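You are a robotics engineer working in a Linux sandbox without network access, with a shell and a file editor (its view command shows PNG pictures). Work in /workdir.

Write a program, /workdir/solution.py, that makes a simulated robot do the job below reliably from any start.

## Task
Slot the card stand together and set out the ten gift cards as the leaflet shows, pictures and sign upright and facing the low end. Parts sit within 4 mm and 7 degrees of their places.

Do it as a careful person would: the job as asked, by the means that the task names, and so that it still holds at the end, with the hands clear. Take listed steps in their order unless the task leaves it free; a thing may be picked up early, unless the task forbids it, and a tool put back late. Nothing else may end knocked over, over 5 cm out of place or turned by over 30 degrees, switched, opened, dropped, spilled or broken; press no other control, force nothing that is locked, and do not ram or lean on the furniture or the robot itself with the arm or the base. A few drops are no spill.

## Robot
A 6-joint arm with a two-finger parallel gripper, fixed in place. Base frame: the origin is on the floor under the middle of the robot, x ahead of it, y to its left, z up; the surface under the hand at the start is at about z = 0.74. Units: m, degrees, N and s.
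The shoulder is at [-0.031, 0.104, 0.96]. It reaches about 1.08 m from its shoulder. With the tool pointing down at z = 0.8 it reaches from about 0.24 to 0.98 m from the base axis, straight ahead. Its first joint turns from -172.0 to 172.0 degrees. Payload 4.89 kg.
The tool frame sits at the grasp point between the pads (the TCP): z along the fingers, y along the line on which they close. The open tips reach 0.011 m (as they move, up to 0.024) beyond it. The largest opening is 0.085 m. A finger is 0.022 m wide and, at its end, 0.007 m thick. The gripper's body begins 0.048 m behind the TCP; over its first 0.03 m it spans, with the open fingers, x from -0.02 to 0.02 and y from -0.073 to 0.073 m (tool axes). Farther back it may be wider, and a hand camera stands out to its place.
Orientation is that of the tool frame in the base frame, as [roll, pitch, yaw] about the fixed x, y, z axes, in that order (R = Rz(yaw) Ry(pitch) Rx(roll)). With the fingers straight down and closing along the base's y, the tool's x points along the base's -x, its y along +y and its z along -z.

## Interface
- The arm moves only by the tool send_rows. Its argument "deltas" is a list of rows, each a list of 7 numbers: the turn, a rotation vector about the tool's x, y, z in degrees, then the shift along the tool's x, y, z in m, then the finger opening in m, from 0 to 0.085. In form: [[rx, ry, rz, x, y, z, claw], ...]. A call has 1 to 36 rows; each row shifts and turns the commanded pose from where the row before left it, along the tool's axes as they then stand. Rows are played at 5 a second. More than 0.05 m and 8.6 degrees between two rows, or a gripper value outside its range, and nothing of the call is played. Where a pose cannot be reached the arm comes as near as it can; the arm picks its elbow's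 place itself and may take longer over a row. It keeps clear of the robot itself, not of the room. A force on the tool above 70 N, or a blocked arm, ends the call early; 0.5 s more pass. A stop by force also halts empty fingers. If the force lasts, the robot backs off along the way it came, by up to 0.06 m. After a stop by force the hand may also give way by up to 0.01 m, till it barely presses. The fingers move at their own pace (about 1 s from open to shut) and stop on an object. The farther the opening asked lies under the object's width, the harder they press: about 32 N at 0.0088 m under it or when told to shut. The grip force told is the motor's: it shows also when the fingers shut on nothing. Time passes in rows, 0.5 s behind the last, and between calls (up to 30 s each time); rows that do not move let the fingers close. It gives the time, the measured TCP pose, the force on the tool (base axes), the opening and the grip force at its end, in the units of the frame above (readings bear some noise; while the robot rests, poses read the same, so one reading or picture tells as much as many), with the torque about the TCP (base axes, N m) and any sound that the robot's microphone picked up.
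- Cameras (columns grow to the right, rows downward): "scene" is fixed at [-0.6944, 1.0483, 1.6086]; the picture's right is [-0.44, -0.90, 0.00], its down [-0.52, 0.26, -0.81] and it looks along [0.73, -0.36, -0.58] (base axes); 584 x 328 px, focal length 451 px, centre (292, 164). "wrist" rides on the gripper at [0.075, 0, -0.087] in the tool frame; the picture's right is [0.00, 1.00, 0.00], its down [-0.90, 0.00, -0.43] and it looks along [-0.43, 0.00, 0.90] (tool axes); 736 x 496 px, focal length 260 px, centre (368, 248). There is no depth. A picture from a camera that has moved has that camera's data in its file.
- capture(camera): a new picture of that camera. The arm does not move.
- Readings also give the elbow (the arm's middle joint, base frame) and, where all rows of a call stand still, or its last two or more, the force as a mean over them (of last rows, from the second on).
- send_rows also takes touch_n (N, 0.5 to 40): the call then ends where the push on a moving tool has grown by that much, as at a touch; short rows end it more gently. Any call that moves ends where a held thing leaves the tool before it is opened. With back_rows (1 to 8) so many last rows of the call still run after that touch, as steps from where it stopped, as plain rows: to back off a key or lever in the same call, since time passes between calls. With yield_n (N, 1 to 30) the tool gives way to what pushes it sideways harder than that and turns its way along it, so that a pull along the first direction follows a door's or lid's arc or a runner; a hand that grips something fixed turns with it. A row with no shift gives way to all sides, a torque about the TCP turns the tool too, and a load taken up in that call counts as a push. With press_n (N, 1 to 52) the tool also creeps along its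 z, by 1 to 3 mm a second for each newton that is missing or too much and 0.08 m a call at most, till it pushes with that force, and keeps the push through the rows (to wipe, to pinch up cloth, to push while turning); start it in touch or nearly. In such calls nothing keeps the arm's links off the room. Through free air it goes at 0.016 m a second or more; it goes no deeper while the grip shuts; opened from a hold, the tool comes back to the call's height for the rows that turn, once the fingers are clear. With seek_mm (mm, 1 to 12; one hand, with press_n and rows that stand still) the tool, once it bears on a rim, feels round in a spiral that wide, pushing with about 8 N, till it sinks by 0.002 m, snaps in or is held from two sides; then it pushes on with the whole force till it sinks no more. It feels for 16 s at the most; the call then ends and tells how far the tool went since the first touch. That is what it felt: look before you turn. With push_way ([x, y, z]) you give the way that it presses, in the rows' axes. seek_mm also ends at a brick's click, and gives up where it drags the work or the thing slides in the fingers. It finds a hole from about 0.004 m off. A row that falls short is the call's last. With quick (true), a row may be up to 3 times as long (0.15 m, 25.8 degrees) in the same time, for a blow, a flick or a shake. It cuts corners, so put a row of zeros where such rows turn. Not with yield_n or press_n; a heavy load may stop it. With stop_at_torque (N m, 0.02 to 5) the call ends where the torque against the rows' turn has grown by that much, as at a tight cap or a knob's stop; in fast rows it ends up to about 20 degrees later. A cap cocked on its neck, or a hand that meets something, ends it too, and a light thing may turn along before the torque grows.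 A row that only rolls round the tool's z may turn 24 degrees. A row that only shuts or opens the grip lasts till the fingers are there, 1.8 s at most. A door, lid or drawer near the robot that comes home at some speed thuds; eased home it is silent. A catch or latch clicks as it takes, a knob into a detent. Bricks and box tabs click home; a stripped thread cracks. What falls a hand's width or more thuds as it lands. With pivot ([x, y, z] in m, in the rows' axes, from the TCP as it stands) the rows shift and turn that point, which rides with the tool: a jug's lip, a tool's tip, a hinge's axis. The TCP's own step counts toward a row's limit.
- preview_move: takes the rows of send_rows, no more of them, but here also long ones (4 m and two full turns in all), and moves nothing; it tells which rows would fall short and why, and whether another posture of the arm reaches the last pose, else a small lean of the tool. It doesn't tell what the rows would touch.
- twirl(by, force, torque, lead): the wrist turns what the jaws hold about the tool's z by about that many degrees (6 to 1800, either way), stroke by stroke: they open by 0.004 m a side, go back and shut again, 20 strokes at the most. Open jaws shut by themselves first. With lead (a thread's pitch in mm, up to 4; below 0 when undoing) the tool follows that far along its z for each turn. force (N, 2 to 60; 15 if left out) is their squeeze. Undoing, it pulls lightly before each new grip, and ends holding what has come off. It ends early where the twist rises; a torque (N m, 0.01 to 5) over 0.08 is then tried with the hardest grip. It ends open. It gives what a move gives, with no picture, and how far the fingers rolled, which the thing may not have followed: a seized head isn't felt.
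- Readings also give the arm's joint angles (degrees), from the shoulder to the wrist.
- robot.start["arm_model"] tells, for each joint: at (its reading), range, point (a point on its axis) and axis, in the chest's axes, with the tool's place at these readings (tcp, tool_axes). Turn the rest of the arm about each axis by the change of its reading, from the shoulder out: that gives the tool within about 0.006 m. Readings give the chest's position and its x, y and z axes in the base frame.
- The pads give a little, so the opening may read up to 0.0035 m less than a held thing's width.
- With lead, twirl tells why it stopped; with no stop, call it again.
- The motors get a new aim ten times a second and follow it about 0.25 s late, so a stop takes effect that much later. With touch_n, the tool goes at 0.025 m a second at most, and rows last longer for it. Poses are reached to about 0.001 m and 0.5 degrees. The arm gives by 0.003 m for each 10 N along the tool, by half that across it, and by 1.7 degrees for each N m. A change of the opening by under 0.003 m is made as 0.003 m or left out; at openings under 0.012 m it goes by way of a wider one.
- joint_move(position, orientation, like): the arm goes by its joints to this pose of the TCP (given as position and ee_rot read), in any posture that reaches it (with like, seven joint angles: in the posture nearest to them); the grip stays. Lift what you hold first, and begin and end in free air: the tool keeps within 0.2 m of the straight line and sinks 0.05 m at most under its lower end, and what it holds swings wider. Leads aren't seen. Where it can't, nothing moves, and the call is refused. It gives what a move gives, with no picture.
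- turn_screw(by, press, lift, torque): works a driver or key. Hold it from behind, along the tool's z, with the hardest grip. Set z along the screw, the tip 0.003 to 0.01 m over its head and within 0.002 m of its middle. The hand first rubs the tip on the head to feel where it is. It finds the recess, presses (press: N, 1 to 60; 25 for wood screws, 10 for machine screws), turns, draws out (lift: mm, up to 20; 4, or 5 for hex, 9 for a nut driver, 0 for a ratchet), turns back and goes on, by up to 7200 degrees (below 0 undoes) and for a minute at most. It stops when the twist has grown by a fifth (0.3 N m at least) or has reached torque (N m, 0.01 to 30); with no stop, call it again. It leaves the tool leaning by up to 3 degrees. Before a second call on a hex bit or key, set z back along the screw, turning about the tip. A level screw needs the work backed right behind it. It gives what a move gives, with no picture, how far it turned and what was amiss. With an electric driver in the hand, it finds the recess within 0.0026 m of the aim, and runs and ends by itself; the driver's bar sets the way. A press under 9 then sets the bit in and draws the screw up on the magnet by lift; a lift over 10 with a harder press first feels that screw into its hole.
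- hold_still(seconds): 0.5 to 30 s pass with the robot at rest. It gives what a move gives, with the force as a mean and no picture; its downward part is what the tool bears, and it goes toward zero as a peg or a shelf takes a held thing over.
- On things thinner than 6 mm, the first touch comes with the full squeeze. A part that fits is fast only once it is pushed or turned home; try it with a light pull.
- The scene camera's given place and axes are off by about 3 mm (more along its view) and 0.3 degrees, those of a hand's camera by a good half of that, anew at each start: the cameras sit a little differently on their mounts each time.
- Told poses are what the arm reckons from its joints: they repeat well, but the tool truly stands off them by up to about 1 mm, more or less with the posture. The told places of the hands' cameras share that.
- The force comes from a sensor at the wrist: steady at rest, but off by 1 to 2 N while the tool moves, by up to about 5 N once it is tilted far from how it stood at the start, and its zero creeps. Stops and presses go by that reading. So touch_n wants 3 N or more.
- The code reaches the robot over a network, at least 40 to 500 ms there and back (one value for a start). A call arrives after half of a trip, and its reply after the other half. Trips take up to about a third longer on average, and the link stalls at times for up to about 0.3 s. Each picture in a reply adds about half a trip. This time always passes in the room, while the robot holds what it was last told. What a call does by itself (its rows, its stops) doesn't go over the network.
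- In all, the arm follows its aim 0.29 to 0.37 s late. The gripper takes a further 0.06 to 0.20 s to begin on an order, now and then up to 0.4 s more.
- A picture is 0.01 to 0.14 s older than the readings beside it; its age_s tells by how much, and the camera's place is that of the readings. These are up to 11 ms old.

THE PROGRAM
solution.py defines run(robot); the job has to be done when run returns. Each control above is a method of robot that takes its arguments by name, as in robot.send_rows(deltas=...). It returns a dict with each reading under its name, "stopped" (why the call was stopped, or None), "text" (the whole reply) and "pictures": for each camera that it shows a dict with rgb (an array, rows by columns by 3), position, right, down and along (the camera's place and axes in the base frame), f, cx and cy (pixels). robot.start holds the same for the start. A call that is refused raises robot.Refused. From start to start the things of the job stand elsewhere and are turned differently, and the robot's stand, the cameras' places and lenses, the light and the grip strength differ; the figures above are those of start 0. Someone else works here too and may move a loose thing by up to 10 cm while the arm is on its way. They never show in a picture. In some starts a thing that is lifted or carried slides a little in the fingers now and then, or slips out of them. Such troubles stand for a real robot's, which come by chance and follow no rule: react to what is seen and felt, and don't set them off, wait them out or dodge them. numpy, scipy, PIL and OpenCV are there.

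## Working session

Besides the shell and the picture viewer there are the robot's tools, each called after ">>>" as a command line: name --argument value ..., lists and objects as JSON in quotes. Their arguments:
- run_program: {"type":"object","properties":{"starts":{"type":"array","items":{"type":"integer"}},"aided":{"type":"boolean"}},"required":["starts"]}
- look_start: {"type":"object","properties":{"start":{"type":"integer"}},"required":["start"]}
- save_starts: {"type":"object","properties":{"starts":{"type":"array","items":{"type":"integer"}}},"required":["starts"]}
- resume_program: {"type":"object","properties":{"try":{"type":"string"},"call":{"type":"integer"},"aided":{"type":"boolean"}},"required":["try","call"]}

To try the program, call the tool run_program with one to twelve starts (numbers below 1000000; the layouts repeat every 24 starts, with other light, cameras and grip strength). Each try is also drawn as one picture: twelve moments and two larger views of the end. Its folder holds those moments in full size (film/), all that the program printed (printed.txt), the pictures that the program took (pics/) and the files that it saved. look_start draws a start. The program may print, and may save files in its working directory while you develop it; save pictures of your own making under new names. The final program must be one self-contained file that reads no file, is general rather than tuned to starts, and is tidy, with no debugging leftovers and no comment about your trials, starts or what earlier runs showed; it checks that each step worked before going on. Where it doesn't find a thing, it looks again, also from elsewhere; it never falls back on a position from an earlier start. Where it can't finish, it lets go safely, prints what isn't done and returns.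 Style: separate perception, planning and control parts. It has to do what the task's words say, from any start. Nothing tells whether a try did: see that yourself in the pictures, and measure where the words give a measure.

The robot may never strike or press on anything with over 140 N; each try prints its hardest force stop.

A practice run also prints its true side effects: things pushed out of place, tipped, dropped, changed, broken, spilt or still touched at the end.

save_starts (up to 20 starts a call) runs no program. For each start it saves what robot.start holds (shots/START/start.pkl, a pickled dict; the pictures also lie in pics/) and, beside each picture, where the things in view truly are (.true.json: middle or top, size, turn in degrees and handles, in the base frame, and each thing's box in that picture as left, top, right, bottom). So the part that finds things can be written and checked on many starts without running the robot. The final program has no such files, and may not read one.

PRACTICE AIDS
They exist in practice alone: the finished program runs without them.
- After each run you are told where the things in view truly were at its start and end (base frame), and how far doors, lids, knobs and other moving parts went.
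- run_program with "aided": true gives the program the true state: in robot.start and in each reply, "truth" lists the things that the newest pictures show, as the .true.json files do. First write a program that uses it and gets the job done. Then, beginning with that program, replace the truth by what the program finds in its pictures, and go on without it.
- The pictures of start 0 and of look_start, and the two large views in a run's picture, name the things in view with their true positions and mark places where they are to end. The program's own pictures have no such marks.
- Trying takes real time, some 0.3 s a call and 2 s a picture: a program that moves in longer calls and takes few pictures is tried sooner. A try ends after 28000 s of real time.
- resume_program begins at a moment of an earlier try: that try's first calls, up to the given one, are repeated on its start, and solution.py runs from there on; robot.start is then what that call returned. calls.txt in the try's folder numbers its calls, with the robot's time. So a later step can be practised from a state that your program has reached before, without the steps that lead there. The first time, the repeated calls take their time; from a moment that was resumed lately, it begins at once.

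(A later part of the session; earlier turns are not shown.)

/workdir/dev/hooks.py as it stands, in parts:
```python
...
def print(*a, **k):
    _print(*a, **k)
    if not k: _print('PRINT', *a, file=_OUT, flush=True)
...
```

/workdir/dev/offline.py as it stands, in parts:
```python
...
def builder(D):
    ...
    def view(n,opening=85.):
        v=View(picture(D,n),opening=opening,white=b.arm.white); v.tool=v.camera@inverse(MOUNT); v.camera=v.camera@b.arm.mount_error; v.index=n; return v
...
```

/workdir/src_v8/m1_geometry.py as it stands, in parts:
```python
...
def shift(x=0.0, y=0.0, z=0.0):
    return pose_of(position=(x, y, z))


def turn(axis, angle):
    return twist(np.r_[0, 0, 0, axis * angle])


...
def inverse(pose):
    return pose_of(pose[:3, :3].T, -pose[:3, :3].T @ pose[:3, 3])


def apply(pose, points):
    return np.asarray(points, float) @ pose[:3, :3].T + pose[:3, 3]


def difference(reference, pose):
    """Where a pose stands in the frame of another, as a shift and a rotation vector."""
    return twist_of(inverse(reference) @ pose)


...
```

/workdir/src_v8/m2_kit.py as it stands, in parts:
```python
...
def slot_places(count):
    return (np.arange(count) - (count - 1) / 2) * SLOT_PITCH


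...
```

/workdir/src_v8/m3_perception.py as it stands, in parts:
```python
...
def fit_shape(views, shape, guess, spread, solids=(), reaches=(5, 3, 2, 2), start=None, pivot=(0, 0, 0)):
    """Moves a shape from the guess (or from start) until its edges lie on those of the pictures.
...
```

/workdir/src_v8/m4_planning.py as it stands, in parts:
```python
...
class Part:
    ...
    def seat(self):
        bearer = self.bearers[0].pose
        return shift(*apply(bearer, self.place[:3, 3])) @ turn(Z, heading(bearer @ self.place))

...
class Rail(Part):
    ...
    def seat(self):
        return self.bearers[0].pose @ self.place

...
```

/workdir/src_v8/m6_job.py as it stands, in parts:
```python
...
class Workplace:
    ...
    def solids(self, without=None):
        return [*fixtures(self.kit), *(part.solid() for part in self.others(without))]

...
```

View /workdir/view/a.png

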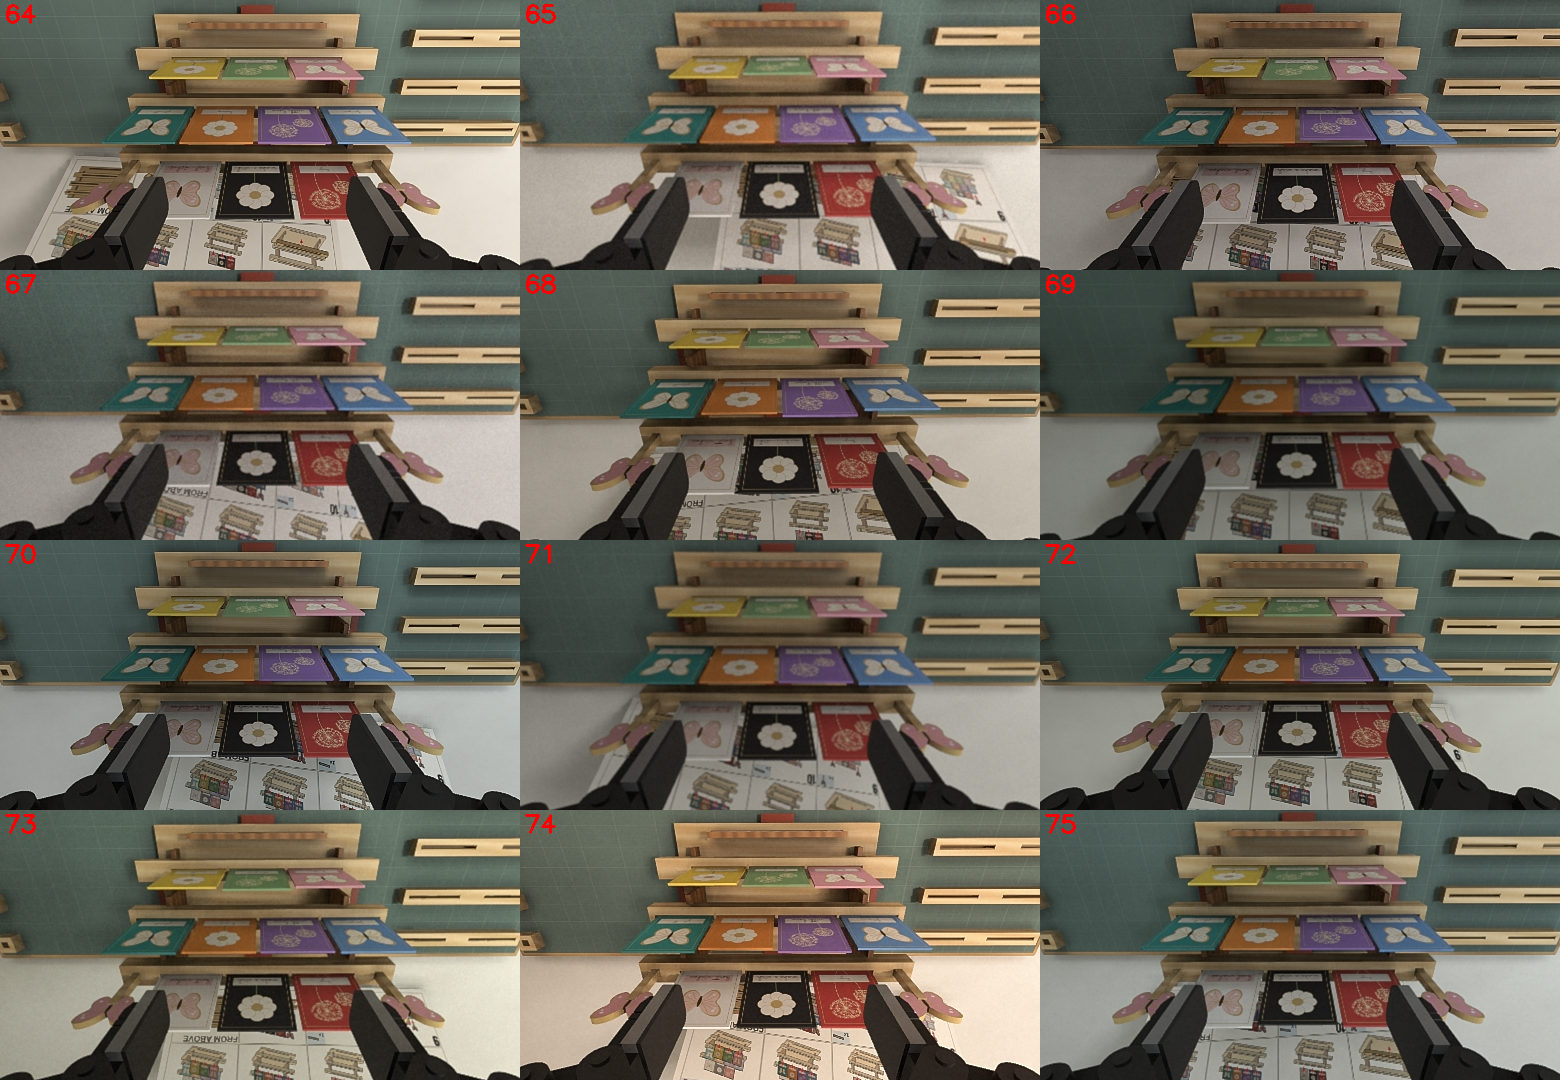

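View /workdir/view/b.png

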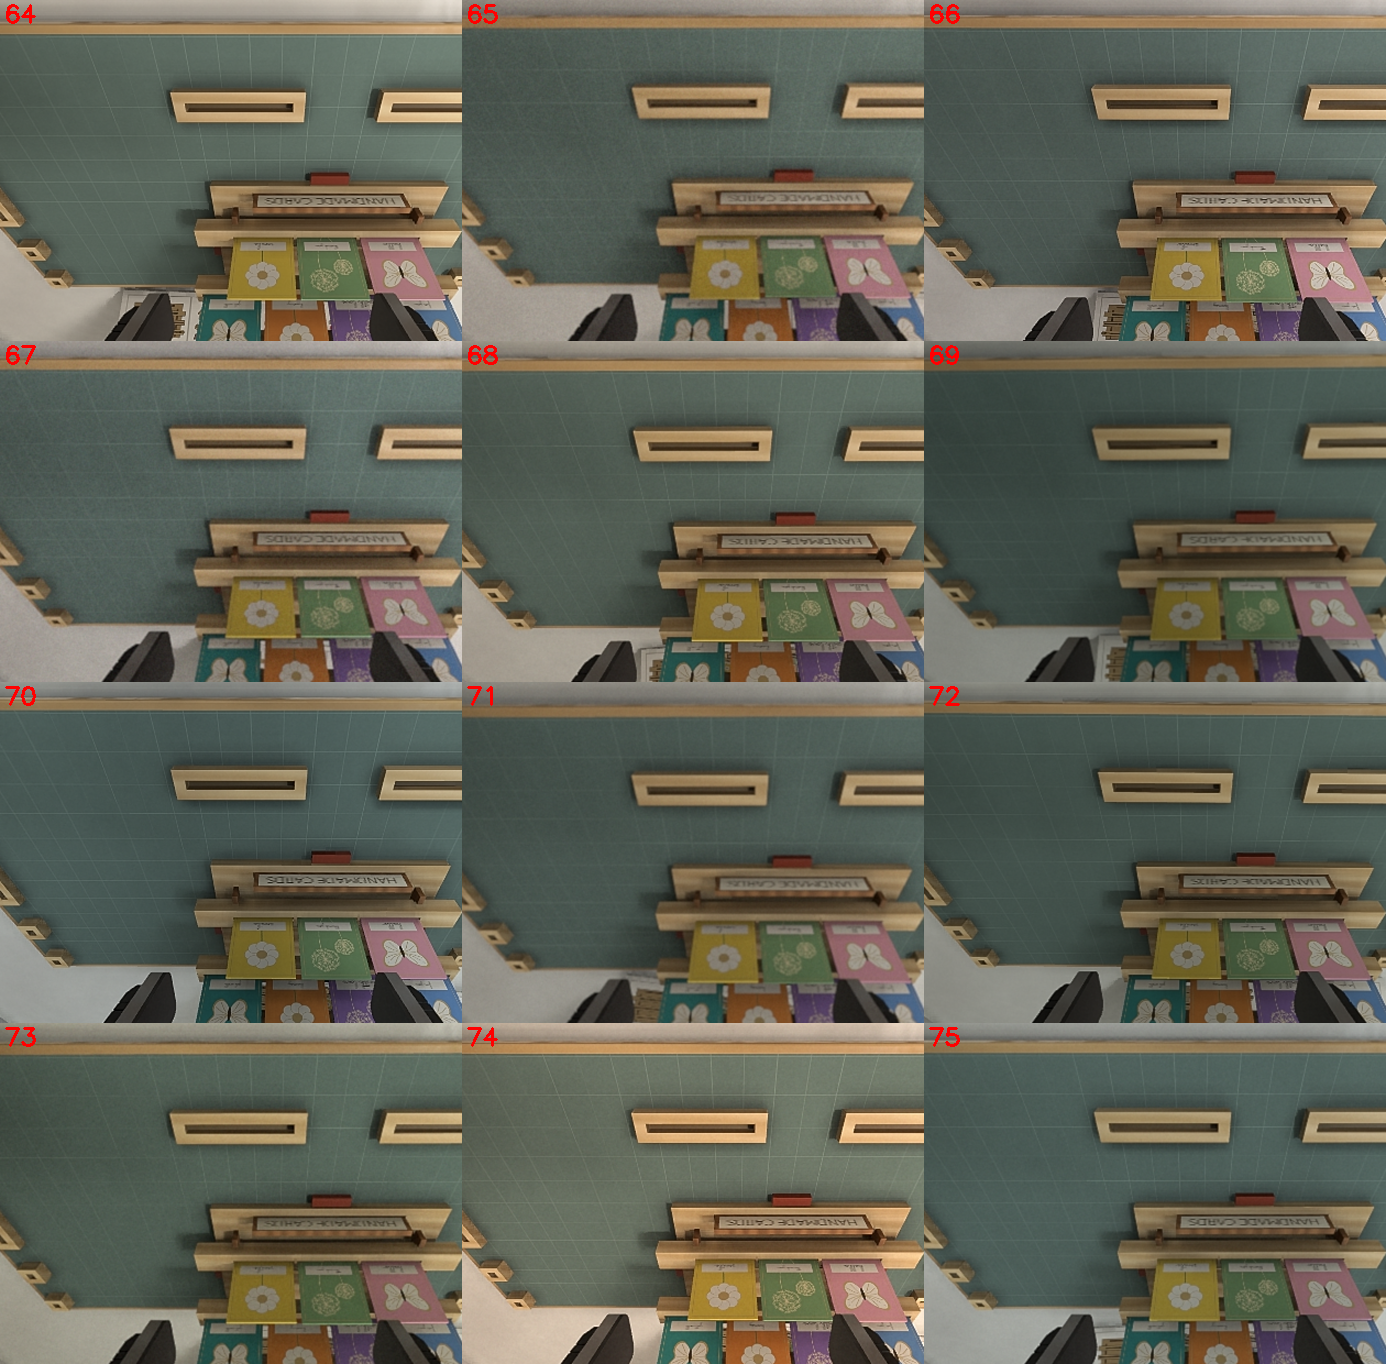

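```bash
cd /workdir; cat > /tmp/meas.py <<'E'
exec(open('/workdir/dev/offline.py').read())
def note(*a): pass
# start: yaw, the two sides at the start; then the ends: sides, rails (3,4,socket), pink green yellow blue purple orange teal red black white, sign
T={64:(-45,"115 564 239 440","230 695 371 554 266 591 300 624 333 657 220 642 269 592 317 544 229 699 278 650 326 601 374 553 287 708 336 659 384 610 240 565"),
65:(-90,"480 418 480 242","654 429 654 229 607 329 653 329 701 329 609 397 608 329 610 259 655 432 656 363 656 294 656 226 702 398 703 330 702 260 570 330"),
66:(-45,"115 635 239 511","229 766 371 625 267 662 300 695 333 728 220 712 269 664 316 615 228 770 275 720 325 672 373 624 285 778 334 731 384 681 240 636"),
67:(-90,"480 368 480 192","654 379 654 179 608 279 655 279 702 279 609 349 609 279 609 210 656 382 656 314 656 244 656 176 703 348 703 279 704 210 570 280"),
68:(-90,"530 418 530 242","704 430 704 230 657 330 704 330 750 330 658 399 658 330 658 261 704 434 706 365 706 296 707 225 750 399 753 329 753 262 619 330"),
69:(-45,"115 635 239 511","229 766 371 625 268 662 301 695 334 728 220 712 269 663 318 614 228 769 277 721 327 672 375 624 286 778 335 729 384 681 240 636"),
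70:(-45,"115 564 239 440","230 696 371 554 268 592 301 625 334 658 221 641 270 593 318 543 229 699 278 650 327 601 375 553 287 709 335 660 384 610 240 566"),
71:(-45,"150 600 274 475","265 731 406 589 302 626 336 659 369 693 254 677 304 628 352 578 265 735 313 685 361 636 410 588 322 744 370 695 419 646 275 601"),
72:(-45,"150 600 274 475","265 731 407 589 303 627 337 660 369 693 255 677 304 628 353 579 264 734 314 686 363 637 411 588 323 743 371 694 420 646 276 601"),
73:(-45,"221 600 345 475","336 731 478 589 374 627 407 661 441 693 327 676 376 628 425 579 334 735 383 686 431 638 481 589 394 743 442 695 491 646 347 600"),
74:(-45,"185 564 310 440","300 695 442 554 338 591 371 624 404 657 291 641 339 592 387 543 299 698 349 650 396 600 445 553 357 707 405 659 455 610 311 565"),
75:(-45,"291 600 416 475","406 730 548 589 444 626 478 659 510 693 396 676 445 627 495 578 406 734 454 685 503 636 552 588 463 743 511 694 561 646 418 600")}
N=np.array([(-100,11),(100,11),(0,-36),(0,11),(0,58)]+[(x,-36) for x in slot_places(3)]+[(x,11) for x in slot_places(4)]+[(x,58) for x in slot_places(3)]+[(0,-74)])
for s,(yaw,a,e) in T.items():
    a,e=(np.array(v.split(),float).reshape(-1,2) for v in (a,e)); kit=shift(*a.mean(0))@turn(Z,yaw)@shift(0,164.5)
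    off=np.linalg.norm(apply(inverse(kit),np.c_[e,0*e[:,0]])[:,:2]-N,axis=1)
    D=f'/workdir/runs/028_start{s}'; b,view=builder(D)
    for p in b.parts: p.pose=p.seat()
    ns=sorted(int(f.split('/')[-1][:3]) for f in glob.glob(D+'/pics/*wrist.png'))[-3:]; views=[view(n) for n in ns]; res=[]
    for p in b.parts[5:]:
        fit=max((fit_shape(views,p.shape,p.seat()@turn(X,l),(1.5,1.5,1.5,3,2,2),b.solids(p),(4,3,2,2)) for l in (-4,0,4)),key=lambda f:f.support)
        d=difference(p.seat()@shift(*p.shape.middle),fit.pose@shift(*p.shape.middle)); res.append((np.linalg.norm(d[:3]),np.linalg.norm(d[3:]),fit.share))
    r=np.array(res)
    print(s,'true worst mm: frame %.1f cards %.1f sign %.1f'%(off[:5].max(),off[5:15].max(),off[15]),'| pictures: card tilt max %.1f'%r[:10,1].max(),'butterflies mm',r[10:12,0].round(1),'deg',r[10:12,1].round(1),'fit',r[10:12,2].round(2),'sign deg %.1f'%r[12,1],flush=True)
E
python3 /tmp/meas.py
```

```text
64 true worst mm: frame 2.7 cards 1.7 sign 1.4 | pictures: card tilt max 4.7 butterflies mm [1.8 1.8] deg [1.4 0.5] fit [0.82 0.79] sign deg 0.9
65 true worst mm: frame 2.7 cards 2.5 sign 0.5 | pictures: card tilt max 3.5 butterflies mm [1.8 1.6] deg [0.4 0.6] fit [0.81 0.81] sign deg 0.9
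66 true worst mm: frame 2.7 cards 2.3 sign 1.4 | pictures: card tilt max 5.3 butterflies mm [2.  1.6] deg [0.2 1.1] fit [0.9 0.9] sign deg 0.8
67 true worst mm: frame 1.8 cards 1.8 sign 0.5 | pictures: card tilt max 5.4 butterflies mm [0.8 1.1] deg [1.5 1.7] fit [0.9  0.81] sign deg 1.3
68 true worst mm: frame 2.5 cards 2.5 sign 1.5 | pictures: card tilt max 4.2 butterflies mm [1.3 0.6] deg [0.5 1.2] fit [0.84 0.82] sign deg 0.6
69 true worst mm: frame 2.4 cards 1.7 sign 1.4 | pictures: card tilt max 3.9 butterflies mm [0.7 1.2] deg [1.  1.1] fit [0.79 0.82] sign deg 1.0
70 true worst mm: frame 1.6 cards 2.1 sign 1.0 | pictures: card tilt max 4.0 butterflies mm [1.3 1.1] deg [2.  1.3] fit [0.92 0.84] sign deg 0.3
71 true worst mm: frame 2.6 cards 2.1 sign 1.1 | pictures: card tilt max 4.6 butterflies mm [1.  2.2] deg [0.9 1.5] fit [0.81 0.78] sign deg 0.9
72 true worst mm: frame 1.9 cards 2.5 sign 0.5 | pictures: card tilt max 5.6 butterflies mm [0.4 1.7] deg [1.4 1. ] fit [0.91 0.81] sign deg 0.7
73 true worst mm: frame 1.9 cards 2.5 sign 1.5 | pictures: card tilt max 4.4 butterflies mm [0.9 1.6] deg [1.1 1.4] fit [0.83 0.84] sign deg 1.3
74 true worst mm: frame 2.5 cards 1.9 sign 1.1 | pictures: card tilt max 4.5 butterflies mm [1.4 1.6] deg [0.9 0.8] fit [0.85 0.85] sign deg 0.5
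75 true worst mm: frame 2.6 cards 2.4 sign 1.6 | pictures: card tilt max 4.9 butterflies mm [0.9 1.1] deg [1.3 2. ] fit [0.9  0.69] sign deg 1.0
```

```bash
cd /workdir; head -30 solution.py; grep -nE "open\(|pickle|imwrite|imread|note\(|note_|checkpoint|truth|make_builder|sleep|\bstart [0-9]|\btrial|\brun [0-9]" solution.py; grep -n "^# [A-Z]" solution.py; tail -12 solution.py
```

```text
"""Builds the gift card stand of the leaflet and fills it.

Lengths are in mm and angles in degrees; a pose is a 4 x 4 matrix.  The kit's frame has its origin
on the middle of the base board's top, x to the right and y toward the stand's high end.
"""
import collections
import functools
import itertools
import re

import cv2
import numpy as np
from scipy.ndimage import gaussian_filter1d, map_coordinates, maximum_filter1d
from scipy.optimize import linear_sum_assignment, linprog
from scipy.spatial.transform import Rotation

# ======================================================================================
# Geometry
# ======================================================================================

X, Y, Z = np.eye(3)

# Boxes at a pose, with the colours that they show; room that is merely kept clear has none.
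Solid = collections.namedtuple("Solid", "pose boxes colours")


def pose_of(rotation=np.eye(3), position=(0, 0, 0)):
    pose = np.eye(4)
    pose[:3, :3], pose[:3, 3] = rotation, position
    return pose
18:# Geometry
23:# Boxes at a pose, with the colours that they show; room that is merely kept clear has none.
206:# The kit: its parts, its tray and its leaflet
331:# The sign is measured by its white label, which outshines the top edge next to it.
341:# The tray's holders, as the poses of the parts that stand in them.
347:# Where a part can be laid down, as x, y, z and the turn about z.
352:# Colours by their hue: the logarithms of red over green and of blue over green.
386:# The leaflet's steps 3 to 8: the rails from the top step down, and their cards from left to right.
394:# The gripper
438:# Perception: cameras and the fitting of shapes to pictures
677:# Perception: finding things without a good guess
1113:# Planning: reach and paths
1288:# The tool's pose in a part's frame; and how much wider the part is if the fingers catch it by its corners.
1329:# Planning: how each kind of part is handled
1543:# How to take a part: its pose, the tool's pose and opening as the fingers get round it, the grasp that results,
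1600:# Planning: getting hold of a part that has fallen
1603:# Where on the tray a plate can be stood on its edge between loose fingers.
1608:# How the fingers can get round a plate's edge: their angle to the plate, their depth, and their gap to it.
1612:# A plate on its edge: its pose, and the grasps through which the loose fingers swing.
1833:# Control
1940:# The job
            self.work_through()


def run(robot):
    builder = Builder(robot)
    try:
        builder.build()
    except Setback as setback:
        print(f"stopped: {setback}")
        builder.back_off()
    left = [part.name for part in builder.parts if not part.done] if builder.parts else ["the whole job"]
    print(f"not done: {', '.join(left)}" if left else "the stand is built and filled")
```

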